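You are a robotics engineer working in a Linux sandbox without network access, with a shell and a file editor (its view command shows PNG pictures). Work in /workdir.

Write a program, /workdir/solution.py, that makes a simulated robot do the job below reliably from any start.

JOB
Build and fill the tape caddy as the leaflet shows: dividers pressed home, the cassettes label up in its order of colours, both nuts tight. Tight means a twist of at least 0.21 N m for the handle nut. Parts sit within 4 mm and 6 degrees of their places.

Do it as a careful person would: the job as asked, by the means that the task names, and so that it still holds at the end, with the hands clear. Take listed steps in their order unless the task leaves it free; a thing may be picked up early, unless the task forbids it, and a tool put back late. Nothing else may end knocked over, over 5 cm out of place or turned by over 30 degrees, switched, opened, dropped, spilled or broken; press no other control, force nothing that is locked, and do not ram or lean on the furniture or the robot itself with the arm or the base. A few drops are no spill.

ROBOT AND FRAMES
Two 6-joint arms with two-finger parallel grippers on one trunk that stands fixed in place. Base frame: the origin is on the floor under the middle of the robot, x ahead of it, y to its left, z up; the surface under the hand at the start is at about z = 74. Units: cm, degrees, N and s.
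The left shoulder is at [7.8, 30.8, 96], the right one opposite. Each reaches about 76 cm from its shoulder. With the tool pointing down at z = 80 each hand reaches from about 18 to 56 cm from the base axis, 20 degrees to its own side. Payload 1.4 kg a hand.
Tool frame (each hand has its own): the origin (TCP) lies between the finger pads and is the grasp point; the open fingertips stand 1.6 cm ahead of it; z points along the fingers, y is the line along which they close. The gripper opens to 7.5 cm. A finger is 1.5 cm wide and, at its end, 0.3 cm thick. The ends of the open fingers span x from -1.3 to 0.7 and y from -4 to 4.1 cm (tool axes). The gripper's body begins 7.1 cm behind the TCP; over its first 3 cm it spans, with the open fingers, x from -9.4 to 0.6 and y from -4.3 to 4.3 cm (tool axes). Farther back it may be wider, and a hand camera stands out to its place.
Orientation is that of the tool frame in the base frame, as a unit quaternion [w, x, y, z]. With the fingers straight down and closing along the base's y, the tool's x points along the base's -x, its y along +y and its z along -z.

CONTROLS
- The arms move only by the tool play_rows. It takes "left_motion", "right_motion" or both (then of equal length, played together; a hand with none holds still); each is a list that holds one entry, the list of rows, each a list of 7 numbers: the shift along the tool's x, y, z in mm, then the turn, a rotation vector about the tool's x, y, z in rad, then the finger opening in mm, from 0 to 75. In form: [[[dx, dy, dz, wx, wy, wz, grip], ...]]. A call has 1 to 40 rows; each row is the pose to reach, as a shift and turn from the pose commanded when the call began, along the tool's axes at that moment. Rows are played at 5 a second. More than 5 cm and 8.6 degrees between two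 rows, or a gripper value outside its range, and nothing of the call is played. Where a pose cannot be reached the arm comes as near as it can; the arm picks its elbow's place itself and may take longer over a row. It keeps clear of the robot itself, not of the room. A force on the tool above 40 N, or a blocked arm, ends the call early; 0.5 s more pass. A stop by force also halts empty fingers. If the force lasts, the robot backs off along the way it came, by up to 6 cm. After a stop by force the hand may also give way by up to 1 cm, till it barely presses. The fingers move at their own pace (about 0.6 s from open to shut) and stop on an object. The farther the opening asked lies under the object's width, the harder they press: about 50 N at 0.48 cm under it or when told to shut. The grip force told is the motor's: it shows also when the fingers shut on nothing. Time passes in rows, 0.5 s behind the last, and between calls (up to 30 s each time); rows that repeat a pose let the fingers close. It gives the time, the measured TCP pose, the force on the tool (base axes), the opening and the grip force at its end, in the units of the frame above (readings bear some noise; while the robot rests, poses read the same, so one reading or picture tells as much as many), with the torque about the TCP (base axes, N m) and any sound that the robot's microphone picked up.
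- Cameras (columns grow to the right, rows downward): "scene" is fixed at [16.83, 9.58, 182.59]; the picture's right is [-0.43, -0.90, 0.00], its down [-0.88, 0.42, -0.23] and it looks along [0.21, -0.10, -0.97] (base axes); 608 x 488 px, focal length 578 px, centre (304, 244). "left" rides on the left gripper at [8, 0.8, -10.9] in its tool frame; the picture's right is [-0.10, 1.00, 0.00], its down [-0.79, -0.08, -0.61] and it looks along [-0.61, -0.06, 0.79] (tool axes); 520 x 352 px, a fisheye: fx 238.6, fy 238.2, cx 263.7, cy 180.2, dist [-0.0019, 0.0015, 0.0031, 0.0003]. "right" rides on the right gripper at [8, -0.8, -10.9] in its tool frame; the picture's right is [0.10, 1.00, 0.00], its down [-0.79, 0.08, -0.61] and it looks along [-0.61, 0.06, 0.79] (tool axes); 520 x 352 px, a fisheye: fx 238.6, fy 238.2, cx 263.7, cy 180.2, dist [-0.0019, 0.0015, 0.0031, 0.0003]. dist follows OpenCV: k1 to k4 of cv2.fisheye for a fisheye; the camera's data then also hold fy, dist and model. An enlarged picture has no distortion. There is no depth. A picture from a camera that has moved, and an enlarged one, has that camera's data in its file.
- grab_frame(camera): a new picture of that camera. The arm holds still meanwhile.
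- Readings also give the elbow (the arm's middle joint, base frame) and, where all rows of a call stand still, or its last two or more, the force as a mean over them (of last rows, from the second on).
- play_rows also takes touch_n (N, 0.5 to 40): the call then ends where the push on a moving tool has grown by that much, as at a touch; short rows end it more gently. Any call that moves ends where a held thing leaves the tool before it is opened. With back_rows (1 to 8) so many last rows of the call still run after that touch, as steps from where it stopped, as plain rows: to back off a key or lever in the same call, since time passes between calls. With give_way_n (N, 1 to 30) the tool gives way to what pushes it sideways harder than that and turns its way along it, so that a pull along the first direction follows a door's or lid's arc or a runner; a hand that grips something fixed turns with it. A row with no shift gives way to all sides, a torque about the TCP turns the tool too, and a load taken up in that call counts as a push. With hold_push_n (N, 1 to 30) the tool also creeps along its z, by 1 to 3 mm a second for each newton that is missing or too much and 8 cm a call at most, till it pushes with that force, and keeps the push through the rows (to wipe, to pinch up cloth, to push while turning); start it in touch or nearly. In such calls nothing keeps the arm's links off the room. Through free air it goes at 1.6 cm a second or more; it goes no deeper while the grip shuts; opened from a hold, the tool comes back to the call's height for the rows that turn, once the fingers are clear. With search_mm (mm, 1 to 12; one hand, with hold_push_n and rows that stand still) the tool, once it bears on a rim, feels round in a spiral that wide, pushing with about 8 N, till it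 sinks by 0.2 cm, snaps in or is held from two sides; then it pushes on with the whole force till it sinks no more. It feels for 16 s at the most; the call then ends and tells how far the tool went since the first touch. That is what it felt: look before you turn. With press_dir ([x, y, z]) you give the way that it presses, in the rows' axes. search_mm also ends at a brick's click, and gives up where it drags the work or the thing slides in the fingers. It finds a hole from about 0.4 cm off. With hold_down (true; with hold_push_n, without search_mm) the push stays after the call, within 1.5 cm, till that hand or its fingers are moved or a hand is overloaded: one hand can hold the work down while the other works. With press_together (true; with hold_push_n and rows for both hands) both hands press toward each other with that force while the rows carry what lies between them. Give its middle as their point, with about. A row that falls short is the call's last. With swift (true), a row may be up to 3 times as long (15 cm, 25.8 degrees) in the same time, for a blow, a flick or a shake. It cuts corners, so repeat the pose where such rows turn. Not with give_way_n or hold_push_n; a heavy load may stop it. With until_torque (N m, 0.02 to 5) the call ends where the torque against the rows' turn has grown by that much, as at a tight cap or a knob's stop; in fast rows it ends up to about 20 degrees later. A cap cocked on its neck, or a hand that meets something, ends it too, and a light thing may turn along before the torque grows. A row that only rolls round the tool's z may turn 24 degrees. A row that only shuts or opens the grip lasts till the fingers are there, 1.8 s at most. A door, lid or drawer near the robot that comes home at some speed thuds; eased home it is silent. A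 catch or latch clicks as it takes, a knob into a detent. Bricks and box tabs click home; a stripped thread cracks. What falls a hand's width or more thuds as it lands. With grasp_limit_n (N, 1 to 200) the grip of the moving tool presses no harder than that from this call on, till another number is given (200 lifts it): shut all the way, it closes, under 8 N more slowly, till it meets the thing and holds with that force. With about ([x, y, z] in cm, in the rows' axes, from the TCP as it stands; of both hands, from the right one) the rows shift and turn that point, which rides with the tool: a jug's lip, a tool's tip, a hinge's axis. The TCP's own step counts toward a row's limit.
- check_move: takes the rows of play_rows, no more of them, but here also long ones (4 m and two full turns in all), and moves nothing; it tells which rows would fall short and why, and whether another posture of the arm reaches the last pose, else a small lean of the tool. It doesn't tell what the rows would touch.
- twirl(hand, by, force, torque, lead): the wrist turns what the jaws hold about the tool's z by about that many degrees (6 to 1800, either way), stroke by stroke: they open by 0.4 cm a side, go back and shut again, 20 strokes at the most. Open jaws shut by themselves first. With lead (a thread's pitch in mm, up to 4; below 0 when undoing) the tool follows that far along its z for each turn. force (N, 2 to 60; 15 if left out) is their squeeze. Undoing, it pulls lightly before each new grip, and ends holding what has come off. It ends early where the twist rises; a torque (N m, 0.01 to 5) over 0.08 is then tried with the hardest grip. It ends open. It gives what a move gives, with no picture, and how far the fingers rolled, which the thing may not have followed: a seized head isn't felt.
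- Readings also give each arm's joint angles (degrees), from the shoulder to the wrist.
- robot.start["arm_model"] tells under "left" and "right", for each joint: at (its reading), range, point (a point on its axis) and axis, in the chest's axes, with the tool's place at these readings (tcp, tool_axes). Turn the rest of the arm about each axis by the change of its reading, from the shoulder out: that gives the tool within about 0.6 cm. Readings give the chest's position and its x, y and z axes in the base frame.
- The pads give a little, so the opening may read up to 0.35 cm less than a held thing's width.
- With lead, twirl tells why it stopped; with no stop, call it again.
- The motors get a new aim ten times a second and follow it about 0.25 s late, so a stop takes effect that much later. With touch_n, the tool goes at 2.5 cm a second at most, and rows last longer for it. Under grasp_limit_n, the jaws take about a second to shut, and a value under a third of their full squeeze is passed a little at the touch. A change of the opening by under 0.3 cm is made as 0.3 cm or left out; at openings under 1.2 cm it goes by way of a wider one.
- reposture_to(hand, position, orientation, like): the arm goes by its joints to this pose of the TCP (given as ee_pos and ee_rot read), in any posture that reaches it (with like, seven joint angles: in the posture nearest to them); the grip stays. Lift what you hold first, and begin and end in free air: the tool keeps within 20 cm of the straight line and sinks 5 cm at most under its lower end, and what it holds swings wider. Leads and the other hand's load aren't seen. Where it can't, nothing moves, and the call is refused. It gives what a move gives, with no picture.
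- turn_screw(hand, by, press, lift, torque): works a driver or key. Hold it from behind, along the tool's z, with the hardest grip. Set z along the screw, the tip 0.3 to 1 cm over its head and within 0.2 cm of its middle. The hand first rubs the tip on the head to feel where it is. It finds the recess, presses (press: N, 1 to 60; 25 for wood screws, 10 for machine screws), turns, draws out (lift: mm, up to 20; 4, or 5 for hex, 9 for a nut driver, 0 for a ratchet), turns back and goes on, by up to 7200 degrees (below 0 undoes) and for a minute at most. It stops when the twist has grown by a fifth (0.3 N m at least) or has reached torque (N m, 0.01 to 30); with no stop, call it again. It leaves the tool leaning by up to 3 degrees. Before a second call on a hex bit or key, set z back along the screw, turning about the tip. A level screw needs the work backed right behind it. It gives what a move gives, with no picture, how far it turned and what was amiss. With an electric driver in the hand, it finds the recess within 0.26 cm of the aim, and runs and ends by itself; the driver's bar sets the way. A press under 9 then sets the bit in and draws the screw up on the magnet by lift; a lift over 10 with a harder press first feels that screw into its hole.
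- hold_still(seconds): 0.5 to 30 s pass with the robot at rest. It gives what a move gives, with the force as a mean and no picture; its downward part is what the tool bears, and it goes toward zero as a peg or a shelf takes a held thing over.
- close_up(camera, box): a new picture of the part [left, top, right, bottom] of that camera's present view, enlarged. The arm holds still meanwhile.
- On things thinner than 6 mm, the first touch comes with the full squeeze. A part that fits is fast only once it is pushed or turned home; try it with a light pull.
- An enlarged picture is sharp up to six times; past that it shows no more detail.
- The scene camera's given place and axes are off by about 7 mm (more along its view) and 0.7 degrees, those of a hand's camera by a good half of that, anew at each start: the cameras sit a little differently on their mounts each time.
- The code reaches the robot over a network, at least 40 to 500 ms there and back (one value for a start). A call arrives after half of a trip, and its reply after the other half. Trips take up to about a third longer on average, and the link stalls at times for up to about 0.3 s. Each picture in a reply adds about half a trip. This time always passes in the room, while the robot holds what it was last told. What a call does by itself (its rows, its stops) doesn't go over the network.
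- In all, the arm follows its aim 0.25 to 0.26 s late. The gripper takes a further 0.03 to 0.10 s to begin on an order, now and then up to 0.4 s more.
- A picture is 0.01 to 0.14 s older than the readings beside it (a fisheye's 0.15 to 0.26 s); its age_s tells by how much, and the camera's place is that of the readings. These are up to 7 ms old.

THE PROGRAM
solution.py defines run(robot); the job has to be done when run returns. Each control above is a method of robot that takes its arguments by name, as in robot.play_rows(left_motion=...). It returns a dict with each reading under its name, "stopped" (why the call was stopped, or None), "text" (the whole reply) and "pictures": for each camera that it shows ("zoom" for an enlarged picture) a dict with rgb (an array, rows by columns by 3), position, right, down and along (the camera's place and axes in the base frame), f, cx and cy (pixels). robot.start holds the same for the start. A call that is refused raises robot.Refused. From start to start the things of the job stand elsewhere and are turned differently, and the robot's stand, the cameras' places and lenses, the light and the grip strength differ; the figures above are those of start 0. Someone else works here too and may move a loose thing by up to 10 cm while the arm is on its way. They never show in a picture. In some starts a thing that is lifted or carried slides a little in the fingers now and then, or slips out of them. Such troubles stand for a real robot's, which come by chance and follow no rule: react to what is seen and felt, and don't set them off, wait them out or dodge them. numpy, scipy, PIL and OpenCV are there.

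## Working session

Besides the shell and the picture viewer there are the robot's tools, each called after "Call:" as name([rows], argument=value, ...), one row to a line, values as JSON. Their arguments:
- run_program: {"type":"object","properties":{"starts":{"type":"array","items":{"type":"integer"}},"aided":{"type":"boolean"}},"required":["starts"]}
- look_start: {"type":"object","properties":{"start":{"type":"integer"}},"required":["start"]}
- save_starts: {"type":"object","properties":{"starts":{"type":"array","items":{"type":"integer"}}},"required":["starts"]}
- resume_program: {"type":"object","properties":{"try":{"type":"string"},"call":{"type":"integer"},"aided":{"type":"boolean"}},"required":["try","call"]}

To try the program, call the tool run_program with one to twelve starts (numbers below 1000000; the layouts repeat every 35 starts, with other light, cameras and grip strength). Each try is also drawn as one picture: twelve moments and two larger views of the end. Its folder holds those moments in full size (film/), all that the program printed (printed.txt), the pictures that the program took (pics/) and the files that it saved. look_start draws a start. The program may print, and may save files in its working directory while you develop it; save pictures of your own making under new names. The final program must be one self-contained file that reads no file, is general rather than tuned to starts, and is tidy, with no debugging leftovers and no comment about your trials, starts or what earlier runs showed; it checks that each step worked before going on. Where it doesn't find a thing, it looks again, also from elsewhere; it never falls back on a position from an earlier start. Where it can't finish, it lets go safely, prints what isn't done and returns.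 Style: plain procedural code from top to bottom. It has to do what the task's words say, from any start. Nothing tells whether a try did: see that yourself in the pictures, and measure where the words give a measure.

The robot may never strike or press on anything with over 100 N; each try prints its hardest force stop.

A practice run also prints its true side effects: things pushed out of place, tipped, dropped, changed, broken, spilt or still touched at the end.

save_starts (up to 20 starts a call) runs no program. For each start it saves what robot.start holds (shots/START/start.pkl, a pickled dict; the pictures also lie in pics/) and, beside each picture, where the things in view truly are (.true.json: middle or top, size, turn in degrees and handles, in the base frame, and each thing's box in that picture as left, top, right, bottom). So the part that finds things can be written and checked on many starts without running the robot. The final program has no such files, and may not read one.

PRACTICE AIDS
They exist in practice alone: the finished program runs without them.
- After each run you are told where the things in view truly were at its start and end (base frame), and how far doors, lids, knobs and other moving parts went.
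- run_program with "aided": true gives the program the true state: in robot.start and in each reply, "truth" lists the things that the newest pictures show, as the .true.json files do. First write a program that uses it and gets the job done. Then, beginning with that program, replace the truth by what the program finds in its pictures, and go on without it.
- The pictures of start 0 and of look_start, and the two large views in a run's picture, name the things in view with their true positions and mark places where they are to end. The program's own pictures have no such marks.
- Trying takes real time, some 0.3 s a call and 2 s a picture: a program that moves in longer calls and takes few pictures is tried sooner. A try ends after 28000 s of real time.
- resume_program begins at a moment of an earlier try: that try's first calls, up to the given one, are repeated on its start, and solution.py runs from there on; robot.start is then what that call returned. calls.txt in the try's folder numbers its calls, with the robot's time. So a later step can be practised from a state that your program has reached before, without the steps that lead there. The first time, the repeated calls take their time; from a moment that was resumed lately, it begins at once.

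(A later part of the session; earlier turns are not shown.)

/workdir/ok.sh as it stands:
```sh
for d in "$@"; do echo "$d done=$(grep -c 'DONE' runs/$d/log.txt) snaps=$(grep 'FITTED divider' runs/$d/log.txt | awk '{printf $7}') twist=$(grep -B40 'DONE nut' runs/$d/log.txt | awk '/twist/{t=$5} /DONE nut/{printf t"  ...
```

Call:
run_program(starts=[104,125,95,177,91,92,93,94,97,98,99,100])

```text
start 104: the program ran to its end; ended at 3135 s after 1914 calls; force stops 0; side effects: none; picture: runs/055_start104/film.png
truly, at the start (base frame, cm): caddy base middle [68.8, -1.6, 81.7], turned 87.0 degrees; caddy upright middle [59.0, -44.9, 79.2], turned 82.0 degrees; caddy upright middle [42.3, -36.1, 79.2], turned 109.0 degrees; caddy handle middle [61.7, -29.2, 74.8], turned -158.0 degrees; head cleaner bottle middle [50.8, -11.9, 77.7], turned 104.0 degrees; green cassette middle [46.1, 21.5, 78.0], turned -109.0 degrees; red cassette middle [49.3, 30.9, 78.0], turned -109.0 degrees; blue cassette middle [44.0, 15.2, 78.0], turned -109.0 degrees; yellow cassette middle [47.2, 24.6, 78.0], turned -109.0 degrees; purple cassette middle [50.4, 34.0, 78.0], turned -109.0 degrees; orange cassette middle [45.1, 18.4, 78.0], turned -109.0 degrees; black cassette middle [48.2, 27.7, 78.0], turned -109.0 degrees; tape divider middle [41.7, 4.5, 74.7], turned -126.0 degrees; tape divider middle [41.1, -59.9, 74.7], turned -98.0 degrees; tape divider middle [59.7, -60.3, 74.7], turned -22.0 degrees; tape divider middle [48.2, -18.0, 74.7], turned -82.0 degrees
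truly, at the end (base frame, cm): caddy base middle [56.9, 0.5, 81.7], turned 81.0 degrees; caddy upright middle [54.6, -13.8, 81.2], turned 81.0 degrees; caddy upright middle [58.5, 10.0, 81.2], turned 80.0 degrees; caddy handle middle [56.6, -1.9, 87.3], turned -99.0 degrees; head cleaner bottle middle [59.2, 13.8, 78.4], turned 161.0 degrees; green cassette middle [54.9, -11.8, 79.4], turned -99.0 degrees; red cassette middle [55.6, -8.6, 79.4], turned -99.0 degrees; blue cassette middle [56.1, -5.2, 79.4], turned -99.0 degrees; yellow cassette middle [56.5, -1.9, 79.4], turned -99.0 degrees; purple cassette middle [57.1, 1.4, 79.4], turned -99.0 degrees; orange cassette middle [57.6, 4.8, 79.4], turned -99.0 degrees; black cassette middle [58.2, 8.1, 79.4], turned -99.0 degrees; tape divider middle [57.9, 6.4, 77.9], turned 80.0 degrees; tape divider middle [55.2, -10.2, 77.9], turned 80.0 degrees; tape divider middle [55.7, -6.9, 77.9], turned 81.0 degrees; tape divider middle [57.4, 3.1, 77.9], turned -99.0 degrees

start 125: the program ran to its end; ended at 3965 s after 2215 calls; force stops 0; side effects: none; picture: runs/055_start125/film.png
truly, at the start (base frame, cm): caddy base middle [60.6, -2.9, 81.7], turned 81.0 degrees; caddy upright middle [49.1, -39.9, 79.2], turned -157.0 degrees; caddy upright middle [54.4, -50.5, 79.2], turned 83.0 degrees; caddy handle middle [42.6, -3.8, 74.8], turned -106.0 degrees; head cleaner bottle middle [74.8, -23.5, 77.7], turned -143.0 degrees; green cassette middle [42.2, 22.3, 78.0], turned -91.0 degrees; red cassette middle [42.4, 32.2, 78.0], turned -91.0 degrees; blue cassette middle [42.1, 15.7, 78.0], turned -91.0 degrees; yellow cassette middle [42.3, 25.6, 78.0], turned -91.0 degrees; purple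 cassette middle [42.5, 35.5, 78.0], turned -91.0 degrees; orange cassette middle [42.2, 19.0, 78.0], turned -91.0 degrees; black cassette middle [42.4, 28.9, 78.0], turned -91.0 degrees; tape divider middle [45.1, -27.7, 74.7], turned 120.0 degrees; tape divider middle [42.0, -57.6, 74.7], turned -11.0 degrees; tape divider middle [38.3, -35.9, 74.7], turned -87.0 degrees; tape divider middle [59.3, -40.6, 74.7], turned 3.0 degrees
truly, at the end (base frame, cm): caddy base middle [56.2, -4.5, 81.7], turned 95.0 degrees; caddy upright middle [55.3, 5.2, 81.2], turned -85.0 degrees; caddy upright middle [57.5, -18.8, 81.2], turned 95.0 degrees; caddy handle middle [56.3, -6.9, 87.3], turned -85.0 degrees; head cleaner bottle middle [55.0, 9.2, 78.4], turned -119.0 degrees; green cassette middle [57.4, -16.9, 79.4], turned -85.0 degrees; red cassette middle [56.8, -13.6, 79.4], turned -85.0 degrees; blue cassette middle [56.8, -10.2, 79.4], turned -85.0 degrees; yellow cassette middle [56.4, -6.7, 79.4], turned -85.0 degrees; purple cassette middle [56.1, -3.6, 79.4], turned -85.0 degrees; orange cassette middle [55.8, -0.1, 79.4], turned -84.0 degrees; black cassette middle [55.5, 3.2, 79.4], turned -84.0 degrees; tape divider middle [57.1, -15.2, 77.9], turned -85.0 degrees; tape divider middle [56.8, -11.9, 77.9], turned -85.0 degrees; handle nut middle [55.3, 5.1, 88.8], turned -129.0 degrees; handle nut middle [57.4, -18.8, 88.8], turned -69.0 degrees

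start 95: the program ran to its end; ended at 2689 s after 1919 calls; force stops 0; side effects: none; picture: runs/055_start95/film.png
truly, at the start (base frame, cm): caddy base middle [64.0, 2.5, 81.7], turned -92.0 degrees; caddy upright middle [53.3, -18.3, 79.2], turned 77.0 degrees; caddy upright middle [40.4, -22.6, 79.2], turned 35.0 degrees; caddy handle middle [41.5, 6.7, 74.8], turned 97.0 degrees; head cleaner bottle middle [59.4, -38.1, 77.7], turned -5.0 degrees; green cassette middle [49.8, 36.0, 78.0], turned -97.0 degrees; red cassette middle [51.0, 45.9, 78.0], turned -97.0 degrees; blue cassette middle [49.1, 29.5, 78.0], turned -97.0 degrees; yellow cassette middle [50.2, 39.3, 78.0], turned -97.0 degrees; purple cassette middle [51.4, 49.1, 78.0], turned -97.0 degrees; orange cassette middle [49.5, 32.8, 78.0], turned -97.0 degrees; black cassette middle [50.6, 42.6, 78.0], turned -97.0 degrees; tape divider middle [67.1, -21.2, 74.7], turned 89.0 degrees; tape divider middle [43.3, -47.6, 74.7], turned 52.0 degrees; tape divider middle [53.1, -28.6, 74.7], turned -58.0 degrees; tape divider middle [50.1, -36.7, 74.7], turned 69.0 degrees
truly, at the end (base frame, cm): caddy base middle [56.1, -2.6, 81.7], turned -95.0 degrees; caddy upright middle [57.5, 11.8, 81.2], turned 85.0 degrees; caddy upright middle [55.2, -12.2, 81.2], turned 85.0 degrees; caddy handle middle [56.4, -0.2, 87.3], turned 85.0 degrees; head cleaner bottle middle [54.8, -16.1, 78.4], turned 13.0 degrees; green cassette middle [57.5, 9.8, 79.4], turned -95.0 degrees; red cassette middle [57.0, 6.5, 79.4], turned -95.0 degrees; blue cassette middle [56.8, 3.1, 79.4], turned -95.0 degrees; yellow cassette middle [56.5, -0.2, 79.4], turned -95.0 degrees; purple cassette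 middle [56.2, -3.5, 79.4], turned -95.0 degrees; orange cassette middle [55.8, -6.9, 79.4], turned -96.0 degrees; black cassette middle [55.4, -10.3, 79.4], turned -95.0 degrees; tape divider middle [55.6, -8.5, 77.9], turned -96.0 degrees; tape divider middle [55.9, -5.2, 77.9], turned -95.0 degrees; handle nut middle [57.5, 11.8, 88.8], turned -172.0 degrees; handle nut middle [55.2, -12.1, 88.8], turned 150.0 degrees

start 177: the program ran to its end; ended at 3442 s after 2284 calls; force stops 0; side effects: none; picture: runs/055_start177/film.png
truly, at the start (base frame, cm): caddy base middle [63.5, 17.1, 81.7], turned -87.0 degrees; caddy upright middle [47.7, -34.0, 79.2], turned 90.0 degrees; caddy upright middle [60.7, -21.9, 79.2], turned -44.0 degrees; caddy handle middle [40.6, 6.6, 74.8], turned -91.0 degrees; head cleaner bottle middle [47.3, 7.0, 77.7], turned 116.0 degrees; green cassette middle [42.1, 34.8, 78.0], turned -93.0 degrees; red cassette middle [42.5, 44.7, 78.0], turned -93.0 degrees; blue cassette middle [41.8, 28.2, 78.0], turned -93.0 degrees; yellow cassette middle [42.2, 38.1, 78.0], turned -93.0 degrees; purple cassette middle [42.7, 48.0, 78.0], turned -93.0 degrees; orange cassette middle [41.9, 31.5, 78.0], turned -93.0 degrees; black cassette middle [42.4, 41.4, 78.0], turned -93.0 degrees; tape divider middle [51.2, -9.7, 74.7], turned 41.0 degrees; tape divider middle [53.5, -22.2, 74.7], turned 171.0 degrees; tape divider middle [37.1, -13.3, 74.7], turned 17.0 degrees; tape divider middle [66.5, -40.2, 74.7], turned -144.0 degrees
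truly, at the end (base frame, cm): caddy base middle [50.5, 7.4, 81.7], turned -93.0 degrees; caddy upright middle [50.0, -2.2, 81.2], turned 87.0 degrees; caddy upright middle [51.3, 21.9, 81.2], turned -93.0 degrees; caddy handle middle [50.6, 9.9, 87.3], turned -93.0 degrees; head cleaner bottle middle [49.7, -6.1, 78.4], turned -6.0 degrees; green cassette middle [51.2, 19.8, 79.4], turned -94.0 degrees; red cassette middle [50.8, 16.6, 79.4], turned -93.0 degrees; blue cassette middle [50.8, 13.1, 79.4], turned -93.0 degrees; yellow cassette middle [50.7, 9.8, 79.4], turned -93.0 degrees; purple cassette middle [50.5, 6.4, 79.4], turned -93.0 degrees; orange cassette middle [50.2, 3.1, 79.4], turned -93.0 degrees; black cassette middle [50.1, -0.4, 79.4], turned -93.0 degrees; tape divider middle [50.2, 1.5, 77.9], turned -92.0 degrees; tape divider middle [50.3, 4.8, 77.9], turned 87.0 degrees; handle nut middle [51.2, 21.8, 88.8], turned -99.0 degrees; handle nut middle [50.0, -2.2, 88.8], turned -131.0 degrees

start 91: the program ran to its end; ended at 3230 s after 1791 calls; force stops 0; side effects: none; picture: runs/055_start91/film.png
truly, at the start (base frame, cm): caddy base middle [48.6, 3.2, 81.7], turned -91.0 degrees; caddy upright middle [45.1, -27.3, 79.2], turned -108.0 degrees; caddy upright middle [47.1, -41.0, 79.2], turned -37.0 degrees; caddy handle middle [35.1, -2.2, 74.8], turned -95.0 degrees; head cleaner bottle middle [50.0, -33.0, 77.7], turned 98.0 degrees; green cassette middle [44.9, 33.4, 78.0], turned -86.0 degrees; red cassette middle [44.2, 43.3, 78.0], turned -86.0 degrees; blue cassette middle [45.3, 26.8, 78.0], turned -86.0 degrees; yellow cassette middle [44.6, 36.7, 78.0], turned -86.0 degrees; purple cassette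 middle [44.0, 46.6, 78.0], turned -86.0 degrees; orange cassette middle [45.1, 30.1, 78.0], turned -86.0 degrees; black cassette middle [44.4, 40.0, 78.0], turned -86.0 degrees; tape divider middle [44.2, -19.9, 74.7], turned 36.0 degrees; tape divider middle [64.0, -10.6, 74.7], turned -174.0 degrees; tape divider middle [54.1, -23.3, 74.7], turned -149.0 degrees; tape divider middle [73.0, -11.0, 74.7], turned 119.0 degrees
truly, at the end (base frame, cm): caddy base middle [48.5, 3.3, 81.7], turned -92.0 degrees; caddy upright middle [49.0, 17.7, 81.2], turned -92.0 degrees; caddy upright middle [48.2, -6.4, 81.2], turned -92.0 degrees; caddy handle middle [48.6, 5.6, 87.3], turned 88.0 degrees; head cleaner bottle middle [47.9, -10.3, 78.4], turned 119.0 degrees; green cassette middle [49.0, 15.7, 79.4], turned -92.0 degrees; red cassette middle [48.8, 12.4, 79.4], turned -92.0 degrees; blue cassette middle [48.7, 9.0, 79.4], turned -92.0 degrees; yellow cassette middle [48.4, 5.6, 79.4], turned -92.0 degrees; purple cassette middle [48.5, 2.3, 79.4], turned -92.0 degrees; orange cassette middle [48.2, -1.0, 79.4], turned -92.0 degrees; black cassette middle [48.2, -4.4, 79.4], turned -92.0 degrees; handle nut middle [48.2, -6.3, 88.8], turned 15.0 degrees; handle nut middle [48.9, 17.7, 88.8], turned 19.0 degrees; tape holder middle [44.6, 36.7, 75.2], turned -86.0 degrees

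start 92: the program ran to its end; ended at 2557 s after 1699 calls; force stops 0; side effects: none; picture: runs/055_start92/film.png
truly, at the start (base frame, cm): caddy base middle [45.5, 7.1, 81.7], turned 90.0 degrees; caddy upright middle [42.8, -28.0, 79.2], turned 45.0 degrees; caddy upright middle [50.3, -33.1, 79.2], turned -145.0 degrees; caddy handle middle [29.4, 10.2, 74.8], turned -90.0 degrees; head cleaner bottle middle [57.2, 3.3, 77.7], turned 11.0 degrees; green cassette middle [37.6, 36.9, 78.0], turned -100.0 degrees; red cassette middle [39.3, 46.6, 78.0], turned -100.0 degrees; blue cassette middle [36.5, 30.4, 78.0], turned -100.0 degrees; yellow cassette middle [38.2, 40.1, 78.0], turned -100.0 degrees; purple cassette middle [39.9, 49.9, 78.0], turned -100.0 degrees; orange cassette middle [37.0, 33.6, 78.0], turned -100.0 degrees; black cassette middle [38.8, 43.4, 78.0], turned -100.0 degrees; tape divider middle [30.9, -33.8, 74.7], turned 151.0 degrees; tape divider middle [32.4, -11.8, 74.7], turned -64.0 degrees; tape divider middle [34.0, -20.9, 74.7], turned -141.0 degrees; tape divider middle [43.5, -15.1, 74.7], turned -30.0 degrees
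truly, at the end (base frame, cm): caddy base middle [45.5, 7.1, 81.7], turned 90.0 degrees; caddy upright middle [45.5, 16.8, 81.2], turned 90.0 degrees; caddy upright middle [45.5, -7.3, 81.2], turned 90.0 degrees; caddy handle middle [45.5, 4.7, 87.3], turned -90.0 degrees; head cleaner bottle middle [45.6, 20.9, 78.4], turned -61.0 degrees; green cassette middle [45.6, -5.2, 79.4], turned -90.0 degrees; red cassette middle [45.5, -1.9, 79.4], turned -90.0 degrees; blue cassette middle [45.5, 1.4, 79.4], turned -90.0 degrees; yellow cassette middle [45.5, 4.8, 79.4], turned -90.0 degrees; purple cassette middle [45.5, 8.1, 79.4], turned -90.0 degrees; orange cassette middle [45.5, 11.4, 79.4], turned -90.0 degrees; black cassette middle [45.5, 14.8, 79.4], turned -90.0 degrees; tape divider middle [45.5, -3.6, 77.9], turned -90.0 degrees; tape divider middle [45.5, 9.8, 77.9], turned 90.0 degrees; tape divider middle [45.5, -0.3, 77.9], turned 90.0 degrees; tape divider middle [45.5, 6.4, 77.9], turned 90.0 degrees

start 93: the program ran to its end; ended at 3340 s after 1952 calls; force stops 0; side effects: none; picture: runs/055_start93/film.png
truly, at the start (base frame, cm): caddy base middle [55.0, 4.0, 81.7], turned -90.0 degrees; caddy upright middle [38.2, -24.8, 79.2], turned 29.0 degrees; caddy upright middle [47.8, -42.5, 79.2], turned 139.0 degrees; caddy handle middle [42.7, 7.9, 74.8], turned -99.0 degrees; head cleaner bottle middle [66.5, -25.8, 77.7], turned 45.0 degrees; green cassette middle [46.3, 32.6, 78.0], turned -92.0 degrees; red cassette middle [46.6, 42.5, 78.0], turned -92.0 degrees; blue cassette middle [46.1, 26.0, 78.0], turned -92.0 degrees; yellow cassette middle [46.4, 35.9, 78.0], turned -92.0 degrees; purple cassette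 middle [46.7, 45.8, 78.0], turned -92.0 degrees; orange cassette middle [46.2, 29.3, 78.0], turned -92.0 degrees; black cassette middle [46.5, 39.2, 78.0], turned -92.0 degrees; tape divider middle [40.6, -17.6, 74.7], turned 109.0 degrees; tape divider middle [66.1, -12.6, 74.7], turned -4.0 degrees; tape divider middle [58.3, -18.7, 74.7], turned 44.0 degrees; tape divider middle [56.3, -40.0, 74.7], turned 60.0 degrees
truly, at the end (base frame, cm): caddy base middle [54.8, 3.9, 81.7], turned -91.0 degrees; caddy upright middle [54.9, 18.4, 81.2], turned 89.0 degrees; caddy upright middle [54.6, -5.7, 81.2], turned 89.0 degrees; caddy handle middle [54.9, 6.4, 87.3], turned -91.0 degrees; head cleaner bottle middle [54.7, -9.6, 78.4], turned 80.0 degrees; green cassette middle [55.0, 16.4, 79.4], turned -91.0 degrees; red cassette middle [54.9, 13.1, 79.4], turned -91.0 degrees; blue cassette middle [54.9, 9.7, 79.4], turned -91.0 degrees; yellow cassette middle [54.9, 6.3, 79.4], turned -91.0 degrees; purple cassette middle [54.9, 3.0, 79.4], turned -91.0 degrees; orange cassette middle [54.8, -0.3, 79.4], turned -91.0 degrees; black cassette middle [54.7, -3.8, 79.4], turned -91.0 degrees; tape divider middle [54.7, -2.0, 77.9], turned 89.0 degrees; handle nut middle [54.7, -5.7, 88.8], turned 72.0 degrees; handle nut middle [55.0, 18.4, 88.8], turned 140.0 degrees; tape holder middle [46.4, 35.9, 75.2], turned -92.0 degrees

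start 94: the program ran to its end; ended at 2467 s after 1688 calls; force stops 0; side effects: none; picture: runs/055_start94/film.png
truly, at the start (base frame, cm): caddy base middle [45.2, -0.6, 81.7], turned -86.0 degrees; caddy upright middle [28.5, -49.4, 79.2], turned 89.0 degrees; caddy upright middle [27.6, -32.6, 79.2], turned -173.0 degrees; caddy handle middle [31.3, 0.4, 74.8], turned -83.0 degrees; head cleaner bottle middle [58.6, 6.8, 77.7], turned -9.0 degrees; green cassette middle [35.3, 30.1, 78.0], turned -98.0 degrees; red cassette middle [36.7, 39.9, 78.0], turned -98.0 degrees; blue cassette middle [34.4, 23.6, 78.0], turned -98.0 degrees; yellow cassette middle [35.8, 33.4, 78.0], turned -98.0 degrees; purple cassette middle [37.2, 43.2, 78.0], turned -98.0 degrees; orange cassette middle [34.9, 26.9, 78.0], turned -98.0 degrees; black cassette middle [36.2, 36.7, 78.0], turned -98.0 degrees; tape divider middle [35.2, -43.9, 74.7], turned -105.0 degrees; tape divider middle [51.8, -24.0, 74.7], turned 155.0 degrees; tape divider middle [44.5, -39.2, 74.7], turned 40.0 degrees; tape divider middle [59.7, -24.8, 74.7], turned -145.0 degrees
truly, at the end (base frame, cm): caddy base middle [45.1, -0.6, 81.7], turned -85.0 degrees; caddy upright middle [45.9, -10.3, 81.2], turned -86.0 degrees; caddy upright middle [43.9, 13.7, 81.2], turned -86.0 degrees; caddy handle middle [44.9, 1.8, 87.3], turned -85.0 degrees; head cleaner bottle middle [46.1, -14.2, 78.4], turned -6.0 degrees; green cassette middle [44.1, 11.7, 79.4], turned -86.0 degrees; red cassette middle [44.3, 8.4, 79.4], turned -85.0 degrees; blue cassette middle [44.6, 5.0, 79.4], turned -86.0 degrees; yellow cassette middle [44.9, 1.7, 79.4], turned -86.0 degrees; purple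 cassette middle [45.2, -1.7, 79.4], turned -86.0 degrees; orange cassette middle [45.5, -4.8, 79.4], turned -85.0 degrees; black cassette middle [45.7, -8.3, 79.4], turned -86.0 degrees; tape divider middle [45.6, -6.6, 77.9], turned -86.0 degrees; tape divider middle [44.5, 6.8, 77.9], turned -86.0 degrees; tape divider middle [45.3, -3.3, 77.9], turned -86.0 degrees; tape divider middle [44.8, 3.4, 77.9], turned -86.0 degrees

start 97: the program ran to its end; ended at 4930 s after 3285 calls; force stops 0; side effects: tc divider4 on the floor; tc upright2 on the floor; picture: runs/055_start97/film.png
truly, at the start (base frame, cm): caddy base middle [50.0, -6.0, 81.7], turned -90.0 degrees; caddy upright middle [33.7, -50.5, 79.2], turned 75.0 degrees; caddy upright middle [33.2, -26.6, 79.2], turned 57.0 degrees; caddy handle middle [38.6, -2.8, 74.8], turned -94.0 degrees; head cleaner bottle middle [58.6, -28.5, 77.7], turned -163.0 degrees; green cassette middle [40.3, 22.8, 78.0], turned -102.0 degrees; red cassette middle [42.3, 32.5, 78.0], turned -102.0 degrees; blue cassette middle [38.9, 16.3, 78.0], turned -102.0 degrees; yellow cassette middle [41.0, 26.0, 78.0], turned -102.0 degrees; purple cassette middle [43.0, 35.7, 78.0], turned -102.0 degrees; orange cassette middle [39.6, 19.6, 78.0], turned -102.0 degrees; black cassette middle [41.6, 29.3, 78.0], turned -102.0 degrees; tape divider middle [66.1, -9.0, 74.7], turned -13.0 degrees; tape divider middle [63.3, -41.1, 74.7], turned -23.0 degrees; tape divider middle [39.6, -37.8, 74.7], turned -55.0 degrees; tape divider middle [50.1, -45.5, 74.7], turned -86.0 degrees
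truly, at the end (base frame, cm): caddy base middle [50.0, -6.2, 81.7], turned -91.0 degrees; caddy upright middle [33.7, -50.5, 79.2], turned 75.0 degrees; caddy upright middle [-7.1, -32.3, 1.0], turned 75.0 degrees; caddy handle middle [38.6, -2.7, 74.8], turned -94.0 degrees; head cleaner bottle middle [58.6, -28.5, 77.7], turned -163.0 degrees; green cassette middle [40.3, 22.8, 78.0], turned -102.0 degrees; red cassette middle [42.3, 32.5, 78.0], turned -102.0 degrees; blue cassette middle [38.9, 16.3, 78.0], turned -102.0 degrees; yellow cassette middle [41.0, 26.0, 78.0], turned -102.0 degrees; purple cassette middle [43.0, 35.7, 78.0], turned -102.0 degrees; orange cassette middle [39.6, 19.6, 78.0], turned -102.0 degrees; black cassette middle [41.6, 29.3, 78.0], turned -102.0 degrees; tape divider middle [52.3, -6.6, 77.9], turned -96.0 degrees; tape divider middle [31.8, -26.8, 75.9], turned -1.0 degrees; tape divider middle [52.6, -3.3, 77.9], turned 86.0 degrees; tape divider middle [-20.7, -45.5, 0.7], turned -5.0 degrees
LEFT ['divider 3']

start 98: the program ran to its end; ended at 4748 s after 2237 calls; force stops 0; side effects: none; picture: runs/055_start98/film.png
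truly, at the start (base frame, cm): caddy base middle [49.8, -5.7, 81.7], turned -91.0 degrees; caddy upright middle [50.0, -41.0, 79.2], turned 159.0 degrees; caddy upright middle [34.4, -39.7, 79.2], turned -77.0 degrees; caddy handle middle [36.9, -9.7, 74.8], turned 77.0 degrees; head cleaner bottle middle [65.7, -14.8, 77.7], turned 71.0 degrees; green cassette middle [40.4, 23.2, 78.0], turned -81.0 degrees; red cassette middle [38.7, 33.0, 78.0], turned -81.0 degrees; blue cassette middle [41.4, 16.7, 78.0], turned -81.0 degrees; yellow cassette middle [39.8, 26.5, 78.0], turned -81.0 degrees; purple cassette middle [38.2, 36.3, 78.0], turned -81.0 degrees; orange cassette middle [40.9, 20.0, 78.0], turned -81.0 degrees; black cassette middle [39.3, 29.7, 78.0], turned -81.0 degrees; tape divider middle [60.6, -38.2, 74.7], turned 57.0 degrees; tape divider middle [42.4, -30.1, 74.7], turned 173.0 degrees; tape divider middle [32.9, -31.4, 74.7], turned 110.0 degrees; tape divider middle [42.5, -40.8, 74.7], turned 21.0 degrees
truly, at the end (base frame, cm): caddy base middle [49.8, -5.7, 81.7], turned -92.0 degrees; caddy upright middle [49.5, -15.3, 81.2], turned 88.0 degrees; caddy handle middle [49.8, -3.3, 87.3], turned -92.0 degrees; head cleaner bottle middle [49.3, -19.3, 78.4], turned 104.0 degrees; green cassette middle [50.3, 6.7, 79.4], turned -92.0 degrees; red cassette middle [50.0, 3.4, 79.4], turned -92.0 degrees; blue cassette middle [50.0, 0.1, 79.4], turned -91.0 degrees; yellow cassette middle [49.8, -3.2, 79.4], turned -92.0 degrees; purple cassette middle [49.7, -6.6, 79.4], turned -92.0 degrees; orange cassette middle [49.6, -9.9, 79.4], turned -92.0 degrees; black cassette middle [49.5, -13.3, 79.4], turned -91.0 degrees; tape divider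 middle [49.7, -8.3, 77.9], turned 88.0 degrees; tape divider middle [49.6, -11.6, 77.9], turned 88.0 degrees; handle nut middle [49.5, -15.3, 88.8], turned 161.0 degrees; tape holder middle [39.8, 26.5, 75.2], turned -80.0 degrees

start 99: the program ran to its end; ended at 2522 s after 1769 calls; force stops 0; side effects: none; picture: runs/055_start99/film.png
truly, at the start (base frame, cm): caddy base middle [52.0, -6.4, 81.7], turned -82.0 degrees; caddy upright middle [38.0, -52.5, 79.2], turned -48.0 degrees; caddy upright middle [53.4, -54.6, 79.2], turned -7.0 degrees; caddy handle middle [39.7, -2.4, 74.8], turned 91.0 degrees; head cleaner bottle middle [33.3, -20.8, 77.7], turned -26.0 degrees; green cassette middle [39.2, 22.4, 78.0], turned -100.0 degrees; red cassette middle [41.0, 32.1, 78.0], turned -100.0 degrees; blue cassette middle [38.1, 15.9, 78.0], turned -100.0 degrees; yellow cassette middle [39.8, 25.6, 78.0], turned -100.0 degrees; purple cassette middle [41.6, 35.4, 78.0], turned -100.0 degrees; orange cassette middle [38.7, 19.2, 78.0], turned -100.0 degrees; black cassette middle [40.4, 28.9, 78.0], turned -100.0 degrees; tape divider middle [67.2, -39.7, 74.7], turned 27.0 degrees; tape divider middle [44.7, -30.7, 74.7], turned -85.0 degrees; tape divider middle [39.0, -43.2, 74.7], turned 155.0 degrees; tape divider middle [51.3, -41.7, 74.7], turned -41.0 degrees
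truly, at the end (base frame, cm): caddy base middle [52.0, -6.4, 81.7], turned -82.0 degrees; caddy upright middle [50.2, 7.9, 81.2], turned -82.0 degrees; caddy upright middle [53.4, -15.9, 81.2], turned 98.0 degrees; caddy handle middle [51.7, -3.9, 87.3], turned -82.0 degrees; head cleaner bottle middle [53.9, -19.9, 78.4], turned -57.0 degrees; green cassette middle [50.5, 6.0, 79.4], turned -82.0 degrees; red cassette middle [50.7, 2.7, 79.4], turned -82.0 degrees; blue cassette middle [51.3, -0.8, 79.4], turned -83.0 degrees; yellow cassette middle [51.8, -3.9, 79.4], turned -82.0 degrees; purple cassette middle [52.3, -7.3, 79.4], turned -82.0 degrees; orange cassette middle [52.8, -10.7, 79.4], turned -83.0 degrees; black cassette middle [53.1, -14.0, 79.4], turned -83.0 degrees; tape divider middle [52.8, -12.3, 77.9], turned -83.0 degrees; tape divider middle [51.0, 1.0, 77.9], turned -82.0 degrees; tape divider middle [51.9, -5.7, 77.9], turned -82.0 degrees; tape divider middle [52.4, -9.0, 77.9], turned -82.0 degrees

start 100: the program ran to its end; ended at 1032 s after 420 calls; force stops 2, the hardest at 49 N; side effects: none; picture: runs/055_start100/film.png
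truly, at the start (base frame, cm): caddy base middle [50.0, 0.7, 81.7], turned -95.0 degrees; caddy upright middle [45.0, -26.1, 79.2], turned -44.0 degrees; caddy upright middle [67.6, -13.3, 79.2], turned -12.0 degrees; caddy handle middle [62.4, 4.5, 74.8], turned 91.0 degrees; head cleaner bottle middle [39.6, -35.6, 77.7], turned -66.0 degrees; green cassette middle [43.3, 37.2, 78.0], turned -97.0 degrees; red cassette middle [44.5, 47.1, 78.0], turned -97.0 degrees; blue cassette middle [42.6, 30.7, 78.0], turned -97.0 degrees; yellow cassette middle [43.7, 40.5, 78.0], turned -97.0 degrees; purple cassette middle [44.8, 50.3, 78.0], turned -97.0 degrees; orange cassette middle [43.0, 33.9, 78.0], turned -97.0 degrees; black cassette middle [44.1, 43.8, 78.0], turned -97.0 degrees; tape divider middle [36.2, 7.1, 74.7], turned 95.0 degrees; tape divider middle [35.6, -42.6, 74.7], turned 104.0 degrees; tape divider middle [53.0, -43.6, 74.7], turned 145.0 degrees; tape divider middle [31.8, -4.5, 74.7], turned 168.0 degrees
truly, at the end (base frame, cm): caddy base middle [39.4, 37.3, 89.1], turned -58.0 degrees; caddy upright middle [45.0, -26.1, 79.2], turned -44.0 degrees; caddy upright middle [67.6, -13.3, 79.2], turned -12.0 degrees; caddy handle middle [61.8, -2.3, 74.8], turned 79.0 degrees; head cleaner bottle middle [39.6, -35.6, 77.7], turned -66.0 degrees; red cassette middle [42.2, 46.9, 78.0], turned -135.0 degrees; blue cassette middle [30.6, 35.1, 78.0], turned -135.0 degrees; purple cassette middle [44.6, 49.0, 78.0], turned -134.0 degrees; orange cassette middle [32.9, 37.1, 78.1], turned -135.0 degrees; tape divider middle [33.6, 46.5, 85.3], turned 122.0 degrees; tape divider middle [35.6, -42.6, 74.7], turned 104.0 degrees; tape divider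 middle [53.0, -43.6, 74.7], turned 145.0 degrees; tape divider middle [34.9, 4.1, 77.0], turned 141.0 degrees; tape divider middle [57.6, -26.0, 74.7], turned 119.0 degrees; tape divider middle [35.6, -21.9, 74.7], turned 140.0 degrees; handle nut middle [61.6, 34.8, 74.7], turned -128.0 degrees
CRASH
```

```bash
cd /workdir && ./ok.sh $(ls runs | grep ^055); tail -30 runs/055_start100/log.txt | cut -c1-220; cat runs/055_start100/printed.txt | tail -20
```

```text
055_start100 done=1 snaps=1 twist= CRASH
055_start104 done=19 snaps=111111 twist=0.416 0.546  
055_start125 done=19 snaps=111111 twist=0.433 0.388  
055_start177 done=19 snaps=111111 twist=0.374 0.401  
055_start91 done=19 snaps=111111 twist=0.458 0.398  
055_start92 done=19 snaps=111111 twist=0.399 0.449  
055_start93 done=19 snaps=111111 twist=0.417 0.365  
055_start94 done=19 snaps=111111 twist=0.411 0.388  
055_start95 done=19 snaps=111111 twist=0.398 0.452  
055_start97 done=5 snaps=000000000 twist= LEFT ['divider 3']
055_start98 done=19 snaps=111111 twist=0.457 0.486  
055_start99 done=19 snaps=111111 twist=0.612 0.45  
[401 904s 228] SHIFTED base
[402 904s 228] track scene rack share 0.0581 86 surprise 0.0235 [ 0.    0.01 -0.    0.   -0.   -0.01] 
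[402 904s 228] SHIFTED rack
[403 904s 240] RELOCATE base scene 0 0.239 0.186 [-12.13  -8.69  -0.  ]
[406 933s 252] RELOCATE base scene 1 0.213 0.199 [-0.06  9.46 -0.  ]
[408 949s 263] RELOCATE base left 2 0.251 0.224 [ 3.93  4.89 -0.03]
[411 969s 274] RELOCATE base right 3 0.169 0.149 [ 6.22 -9.4  -0.01]
[414 990s 284] RELOCATE base left 4 0.211 0.209 [5.09 6.76 0.02]
[417 1012s 295] RELOCATE base right 5 0.197 0.171 [ 8.09  0.46 -0.02]
[420 1032s 360] RELOCATE base scene 6 0.436 0.424 [24.91 -1.71 -0.01]
[420 1032s 360] CRASH Traceback (most recent call last):
  File "solution.py", line 3232, in run
    if ROOM['order']: rest_of_job()
                      ~~~~~~~~~~~^^
  File "solution.py", line 3220, in rest_of_job
    left=do_step(todo,seats)
  File "solution.py", line 3109, in do_step
    if install(name, x, failures > 0):
       ~~~~~~~^^^^^^^^^^^^^^^^^^^^^^^
  File "solution.py", line 3059, in install
    refresh()
    ~~~~~~~^^
  File "solution.py", line 2959, in refresh
    relocate(name)
    ~~~~~~~~^^^^^^
  File "solution.py", line 2156, in relocate
    raise LookupError("the %s is nowhere to be seen" % name)
LookupError: the base is nowhere to be seen

[420 1032s 360] checkpoint crash
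CRASH
```

View /workdir/runs/055_start100/film.png

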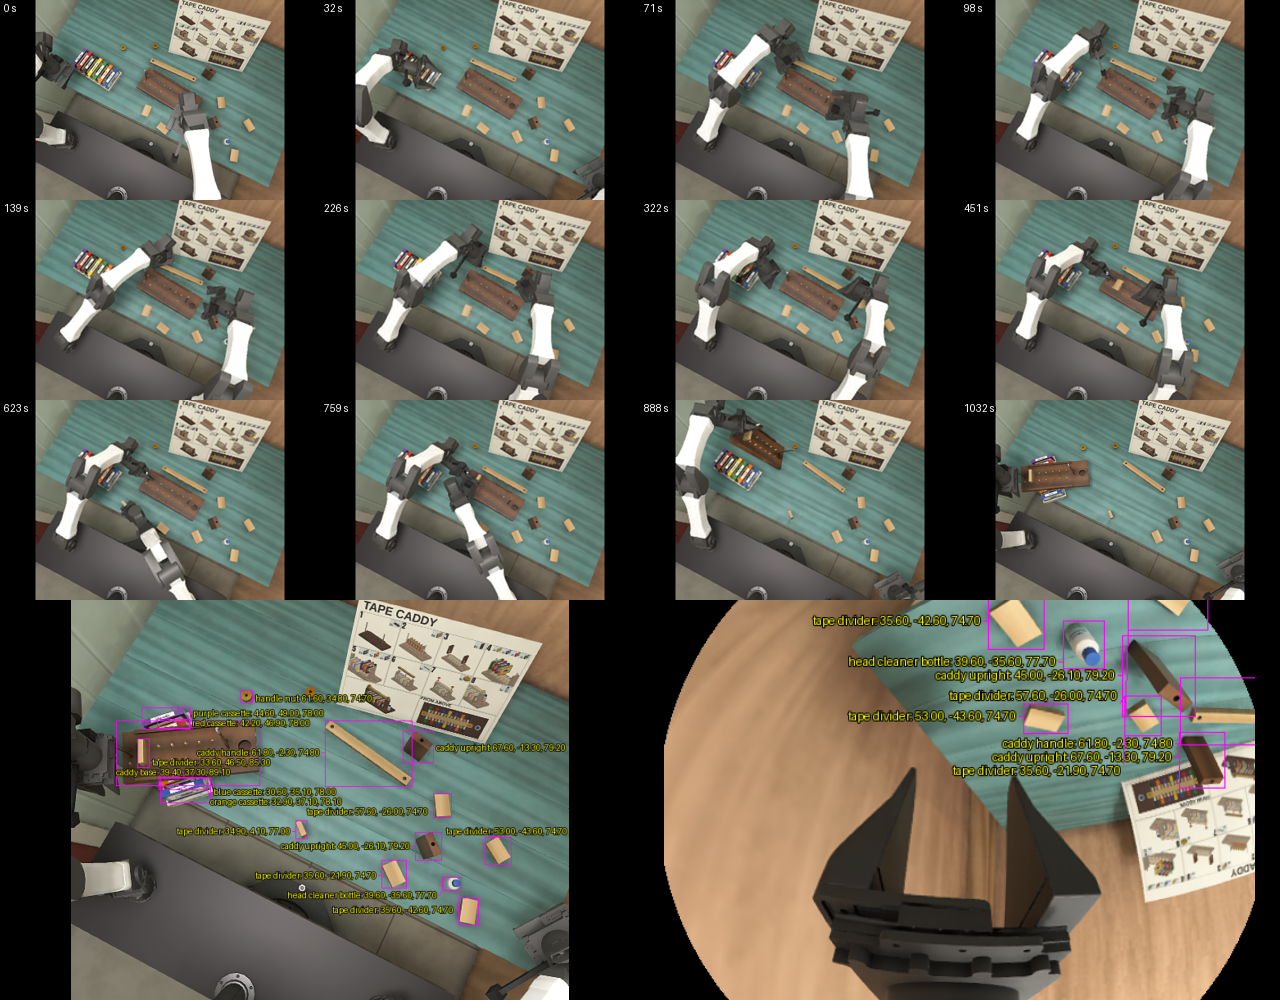

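```bash
cd /workdir && cat rng.sh; ./rng.sh 055_start100 330 402 "zzzz" 200 | tail -120
```

```text
#!/bin/bash
# rng.sh run from to [drop] [width]
awk -F'[][ ]' -v a=$2 -v b=$3 '$2>=a && $2<=b' /workdir/runs/$1/log.txt | grep -Ev "${4:-checkpoint}" | cut -c1-${5:-190}
[339 781s 217] NO ROUTE left
[340 790s 217] settled 1 0.0619 [-0.1  1.  -0.8]
[341 791s 217] sink -0.00572 [-1.3 -0.3  0.1] [ 0.15  0.78 14.62  0.13  0.15 -0.26]
[342 793s 217] sink 0.105 [-0.7  0.9  0.6] [ 0.28  0.31 12.94  0.13  0.04 -0.06]
[343 794s 217] sink 0.135 [-0.6  0.1  0.9] [-0.    0.3  10.49  0.13  0.13 -0.01]
[344 795s 217] sink 0.154 [-0.2  0.6  0.8] [ 0.36 -0.32  7.92  0.14  0.04 -0.07]
[345 797s 217] sink 0.0438 [-1.6 -2.7  0.5] [ 0.57  0.26  4.05  0.04 -0.03  0.03]
[346 798s 217] sink 0.134 [ 0.8 -0.4  0.6] [ 0.23 -0.03  1.95 -0.01 -0.03  0.03]
[347 800s 217] sink 0.204 [-0.2 -1.1  2.3] [-0.23 -0.33 -0.33 -0.   -0.08  0.13]
[348 801s 217] sink 0.435 [-2.7 -2.3  3.9] [ 0.42  0.39 -0.78  0.42 -0.37 -0.04]
[349 804s 217] push 8 -0.0192 [-5.8 -2.2 11.6] None
[350 806s 217] play_rows ODD {'heard': 'snap'}
[350 806s 217] push 12 -0.0446 [-5.  -2.5 16.9] snap
[354 815s 217] FITTED divider 6 1 [ 0.02  0.02 -0.04  0.04 -0.   -0.02]
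[354 815s 217] DONE divider 6
[354 815s 217] checkpoint 
[355 815s 217] track scene base share 0.966 207 surprise 0.154 [-0.01 -0.    0.    0.01 -0.01 -0.02] 
[355 815s 217] track scene rack share 0.833 18 surprise 0.0346 [-0.   -0.   -0.    0.01 -0.   -0.01] 
[355 815s 217] track scene bottle share 1 24 surprise 0.163 [-0.01  0.02 -0.05  0.08 -0.03  0.  ] 
[355 815s 217] track scene upright 1 share 1 31 surprise 0.00148 [-0.   -0.   -0.   -0.01 -0.   -0.  ] 
[355 815s 217] track scene upright 2 share 1 31 surprise 0.00929 [ 0.    0.    0.01  0.   -0.01 -0.01] 
[355 815s 217] track scene divider 1 share 1 18 surprise 0.0412 [ 0.02  0.   -0.01  0.01  0.03  0.03] 
[355 815s 217] track scene divider 2 share 0.944 18 surprise 0.00876 [ 0.   -0.   -0.   -0.01  0.01 -0.02] 
[355 815s 217] track scene divider 3 share 1 15 surprise 0.0315 [-0.03 -0.   -0.01 -0.   -0.03  0.  ] 
[355 815s 217] track scene divider 4 share 1 18 surprise 0.0204 [ 0.02  0.   -0.    0.01  0.03  0.01] 
[355 815s 217] track scene nut 1 share 1 22 surprise 0.128 [-0.08 -0.04 -0.19 -0.    0.01  0.  ] 
[355 815s 217] track scene handle share 1 61 surprise 0.0209 [-0.    0.   -0.01  0.01 -0.01 -0.  ] 
[357 820s 218] track right divider 5 share 0.972 36 surprise 2.28 [ 0.02  0.05  0.16  0.09 -0.1   0.17] 
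[357 820s 218] track right base share 0.773 44 surprise 3.24 [-0.   -0.05 -0.05 -0.02 -0.17  0.17] 
[357 820s 218] track right divider 4 share 0.963 27 surprise 1.16 [-0.02  0.03 -0.   -0.11  0.04  0.07] 
[358 820s 218] track right divider 5 share 0.971 105 surprise 0.833 [-0.01 -0.01  0.01  0.25 -0.    0.07] 
[358 820s 218] holes divider 5 1 0.54 [1.   1.02] False True None
[358 820s 219] COST 4.97
[358 820s 219] PLAN divider 5 0 [('right', 3.8, [34.5, 4.5, 77.0]), ('left', 1.4, [49.8, 7.1, 77.9])]
[360 828s 219] track scene base share 0.972 246 surprise 0.239 [-0.   -0.    0.01  0.01 -0.02 -0.04] 
[360 828s 219] track scene rack share 0.75 20 surprise 0.0403 [-0.    0.   -0.   -0.   -0.   -0.04] 
[360 828s 219] track scene bottle share 1 24 surprise 0.136 [-0.01  0.01 -0.05  0.06 -0.05  0.  ] 
[360 828s 219] track scene upright 1 share 1 31 surprise 0.00699 [-0.   -0.    0.   -0.01 -0.01  0.  ] 
[360 828s 219] track scene upright 2 share 1 31 surprise 0.00663 [ 0.    0.    0.01  0.   -0.    0.01] 
[360 828s 219] track scene divider 1 share 1 18 surprise 0.0431 [ 0.03  0.   -0.01  0.01  0.03  0.03] 
[360 828s 220] track scene divider 2 share 0.944 18 surprise 0.0124 [-0.    0.    0.   -0.    0.01 -0.02] 
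[360 828s 220] track scene divider 3 share 1 15 surprise 0.0268 [-0.03  0.   -0.01  0.   -0.03 -0.  ] 
[360 828s 220] track scene nut 1 share 1 22 surprise 0.116 [-0.08 -0.03 -0.18 -0.01  0.01  0.  ] 
[360 828s 220] track scene handle share 1 61 surprise 0.00823 [-0.    0.   -0.01  0.01 -0.    0.  ] 
[361 828s 220] track right divider 5 share 1 33 surprise 1.18 [-0.02  0.03 -0.08  0.28  0.07 -0.05] 
[361 828s 220] track right base share 0.792 245 surprise 5.48 [ 0.08  0.07  0.07  0.24 -0.1  -0.09] 
[361 828s 220] track right divider 6 share 0.714 21 surprise 1.44 [-0.   -0.01 -0.06  0.07  0.05 -0.05] 
[363 832s 220] track right divider 5 share 0.907 108 surprise 0.956 [-0.03 -0.01 -0.   -0.1  -0.09  0.13] 
[363 832s 220] settled 0 0.0997 [0.7 0.2 0.6]
[367 837s 220] track right divider 5 share 0.95 140 surprise 1.38 [-0.05 -0.03 -0.02 -0.02 -0.03  0.1 ] 
[368 839s 220] settled 1 0.142 [-1.8 -1.7  3.1]
[369 841s 220] gripped divider 5 3.72 3.8
[371 843s 220] track right divider 5 share 1 96 surprise 1.06 [ 0.01  0.02 -0.01  0.36  0.22  0.3 ] 
[373 851s 221] track scene base share 0.976 249 surprise 0.257 [-0.01 -0.   -0.    0.01 -0.02  0.01] 
[373 851s 221] track scene rack share 0.9 20 surprise 0.0711 [-0.   -0.01 -0.    0.01 -0.   -0.01] 
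[373 851s 221] track scene bottle share 1 24 surprise 0.087 [-0.01  0.01 -0.05  0.05  0.    0.  ] 
[373 851s 221] track scene upright 1 share 1 31 surprise 0.00655 [ 0.    0.    0.   -0.01 -0.    0.01] 
[373 851s 221] track scene upright 2 share 1 31 surprise 0.00446 [ 0.   -0.    0.01 -0.   -0.01 -0.01] 
[373 851s 221] track scene divider 1 share 1 18 surprise 0.0417 [ 0.02  0.   -0.01  0.01  0.03  0.03] 
[373 851s 221] track scene divider 2 share 0.944 18 surprise 0.00983 [ 0.   -0.   -0.    0.    0.01 -0.02] 
[373 851s 221] track scene divider 3 share 1 15 surprise 0.0313 [-0.03  0.   -0.01  0.   -0.03 -0.  ] 
[373 851s 221] track scene divider 4 share 1 18 surprise 0.0449 [ 0.01 -0.   -0.    0.01  0.02  0.01] 
[373 851s 221] track scene nut 1 share 1 22 surprise 0.126 [-0.08 -0.04 -0.19 -0.    0.01  0.  ] 
[373 851s 221] track scene handle share 1 61 surprise 0.0111 [-0.    0.   -0.01  0.01 -0.   -0.  ] 
[375 855s 221] track right divider 5 share 1 93 surprise 0.338 [ 0.   -0.   -0.01  0.18  0.05 -0.02] 
[376 857s 221] settled 0 0.151 [-0.3 -0.1  0.6]
[377 858s 221] put 0.469 0.215 [-0.1 -1.5  0.7]
[378 860s 221] put 0.173 0.135 [ 0.1 -2.7  0.2]
[379 862s 221] put -0.00736 0.176 [0.7 0.7 0.2]
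[380 863s 221] put -0.0558 0.346 [0.5 0.4 2. ]
[381 865s 221] put -0.0779 0.536 [-1.1 -1.6  4.1]
[385 871s 221] track right divider 5 share 1 81 surprise 2.11 [-0.09 -0.01 -0.01  0.11  1.42  0.14] 
[386 871s 222] track scene base share 0.973 260 surprise 0.129 [-0.   -0.   -0.    0.01 -0.02  0.01] 
[386 871s 222] track scene rack share 0.85 20 surprise 0.0298 [-0.    0.   -0.    0.01 -0.    0.03] 
[386 871s 222] track scene bottle share 1 24 surprise 0.0796 [-0.01  0.01 -0.05  0.05 -0.03  0.  ] 
[386 871s 222] track scene upright 1 share 1 31 surprise 0.00291 [ 0.   -0.    0.   -0.   -0.    0.01] 
[386 871s 222] track scene upright 2 share 1 31 surprise 0.00345 [ 0.    0.    0.   -0.   -0.   -0.01] 
[386 871s 222] track scene divider 1 share 1 18 surprise 0.0469 [ 0.03  0.   -0.01  0.03  0.03  0.03] 
[386 871s 222] track scene divider 2 share 0.944 18 surprise 0.0157 [-0.   -0.   -0.    0.01  0.02 -0.02] 
[386 871s 222] track scene divider 3 share 1 15 surprise 0.0272 [-0.03 -0.   -0.01 -0.   -0.03 -0.  ] 
[386 871s 222] track scene divider 4 share 1 18 surprise 0.0239 [ 0.02 -0.   -0.    0.02  0.03  0.01] 
[386 871s 222] track scene nut 1 share 1 22 surprise 0.119 [-0.08 -0.04 -0.19 -0.    0.01  0.  ] 
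[386 871s 222] track scene handle share 1 61 surprise 0.00822 [-0.    0.   -0.01  0.01 -0.    0.  ] 
[386 871s 223] COST 2.21
[386 871s 223] PLAN divider 5 0 [('left', 1.4, [49.8, 7.1, 77.9])]
[389 887s 225] play_rows ODD {'stopped': 'stopped in row 17 (left hand): the force on the tool passed its limit at 40 N (the readings are from after the stop); the commanded pose is now the measured o
[392 891s 225] play_rows ODD {'stopped': 'stopped in row 6 (left hand): the force on the tool passed its limit at 49 N (the readings are from after the stop); the commanded pose is now the measured on
[397 904s 225] track scene base share 0.0833 264 surprise 0.022 [-0.   -0.   -0.   -0.   -0.    0.02] 
[397 904s 225] track scene rack share 0.0732 41 surprise 0.00189 [-0.  0. -0.  0. -0. -0.] 
[397 904s 225] track scene bottle share 1 24 surprise 0.0645 [-0.01  0.01 -0.05  0.05 -0.01  0.  ] 
[397 904s 225] track scene upright 1 share 1 31 surprise 0.00566 [ 0.    0.    0.   -0.01 -0.    0.01] 
[397 904s 225] track scene upright 2 share 1 31 surprise 0.00525 [ 0.   -0.    0.01  0.   -0.01  0.01] 
[397 904s 225] track scene divider 1 share 1 18 surprise 0.0484 [ 0.03  0.   -0.01  0.02  0.03  0.03] 
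[397 904s 225] track scene divider 2 share 0.944 18 surprise 0.00747 [-0.    0.    0.   -0.01  0.01 -0.02] 
[397 904s 225] track scene divider 3 share 1 15 surprise 0.0246 [-0.03 -0.   -0.01 -0.   -0.03 -0.  ] 
[397 904s 225] track scene divider 4 share 1 18 surprise 0.0141 [ 0.01 -0.   -0.    0.    0.02  0.01] 
[397 904s 226] track scene nut 1 share 1 22 surprise 0.121 [-0.08 -0.04 -0.19 -0.    0.01  0.  ] 
[397 904s 226] track scene nut 2 share 1 22 surprise 0.159 [-0.07  0.09 -0.22  0.    0.    0.01] 
[397 904s 226] track scene handle share 1 61 surprise 5.41e+03 [-1.13  1.33 -0.06  0.05 -0.22 -6.31] WIDE
[398 904s 226] track scene base share 0.056 357 surprise 0.086 [ 0.   -0.01  0.    0.   -0.    0.02] 
[398 904s 226] SHIFTED base
[399 904s 226] track scene rack share 0.0581 86 surprise 0.0188 [ 0.    0.01 -0.    0.   -0.   -0.01] 
[399 904s 226] SHIFTED rack
[399 904s 226] SETBACK pick
[400 904s 227] track scene base share 0.0985 264 surprise 0.0555 [ 0.    0.   -0.   -0.    0.   -0.03] 
[400 904s 227] track scene rack share 0.122 41 surprise 0.0123 [-0.    0.   -0.   -0.   -0.   -0.01] 
[400 904s 227] track scene bottle share 1 24 surprise 0.139 [ 0.01 -0.   -0.01 -0.   -0.05  0.  ] 
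[400 904s 227] track scene upright 1 share 1 31 surprise 0.00658 [-0.    0.    0.   -0.01 -0.    0.  ] 
[400 904s 227] track scene upright 2 share 1 31 surprise 0.00383 [0.   0.   0.01 0.   0.   0.01] 
[400 904s 227] track scene divider 1 share 1 18 surprise 0.0458 [ 0.03  0.   -0.01  0.01  0.03  0.04] 
[400 904s 227] track scene divider 2 share 0.944 18 surprise 0.00761 [-0.   -0.    0.   -0.01  0.01 -0.02] 
[400 904s 227] track scene divider 3 share 1 15 surprise 0.0318 [-0.03 -0.   -0.01 -0.01 -0.03  0.  ] 
[400 904s 227] track scene divider 4 share 1 18 surprise 0.0139 [ 0.01  0.   -0.    0.    0.02  0.01] 
[400 904s 227] track scene nut 1 share 1 22 surprise 0.126 [-0.08 -0.04 -0.19 -0.    0.01  0.  ] 
[400 904s 227] track scene nut 2 share 1 22 surprise 0.159 [-0.07  0.09 -0.22  0.    0.    0.01] 
[400 904s 227] track scene handle share 1 61 surprise 0.0184 [-0.    0.   -0.    0.02 -0.   -0.  ] 
[401 904s 228] track scene base share 0.0476 357 surprise 0.112 [-0.   -0.01 -0.    0.   -0.    0.05] 
[401 904s 228] SHIFTED base
[402 904s 228] track scene rack share 0.0581 86 surprise 0.0235 [ 0.    0.01 -0.    0.   -0.   -0.01] 
[402 904s 228] SHIFTED rack
```

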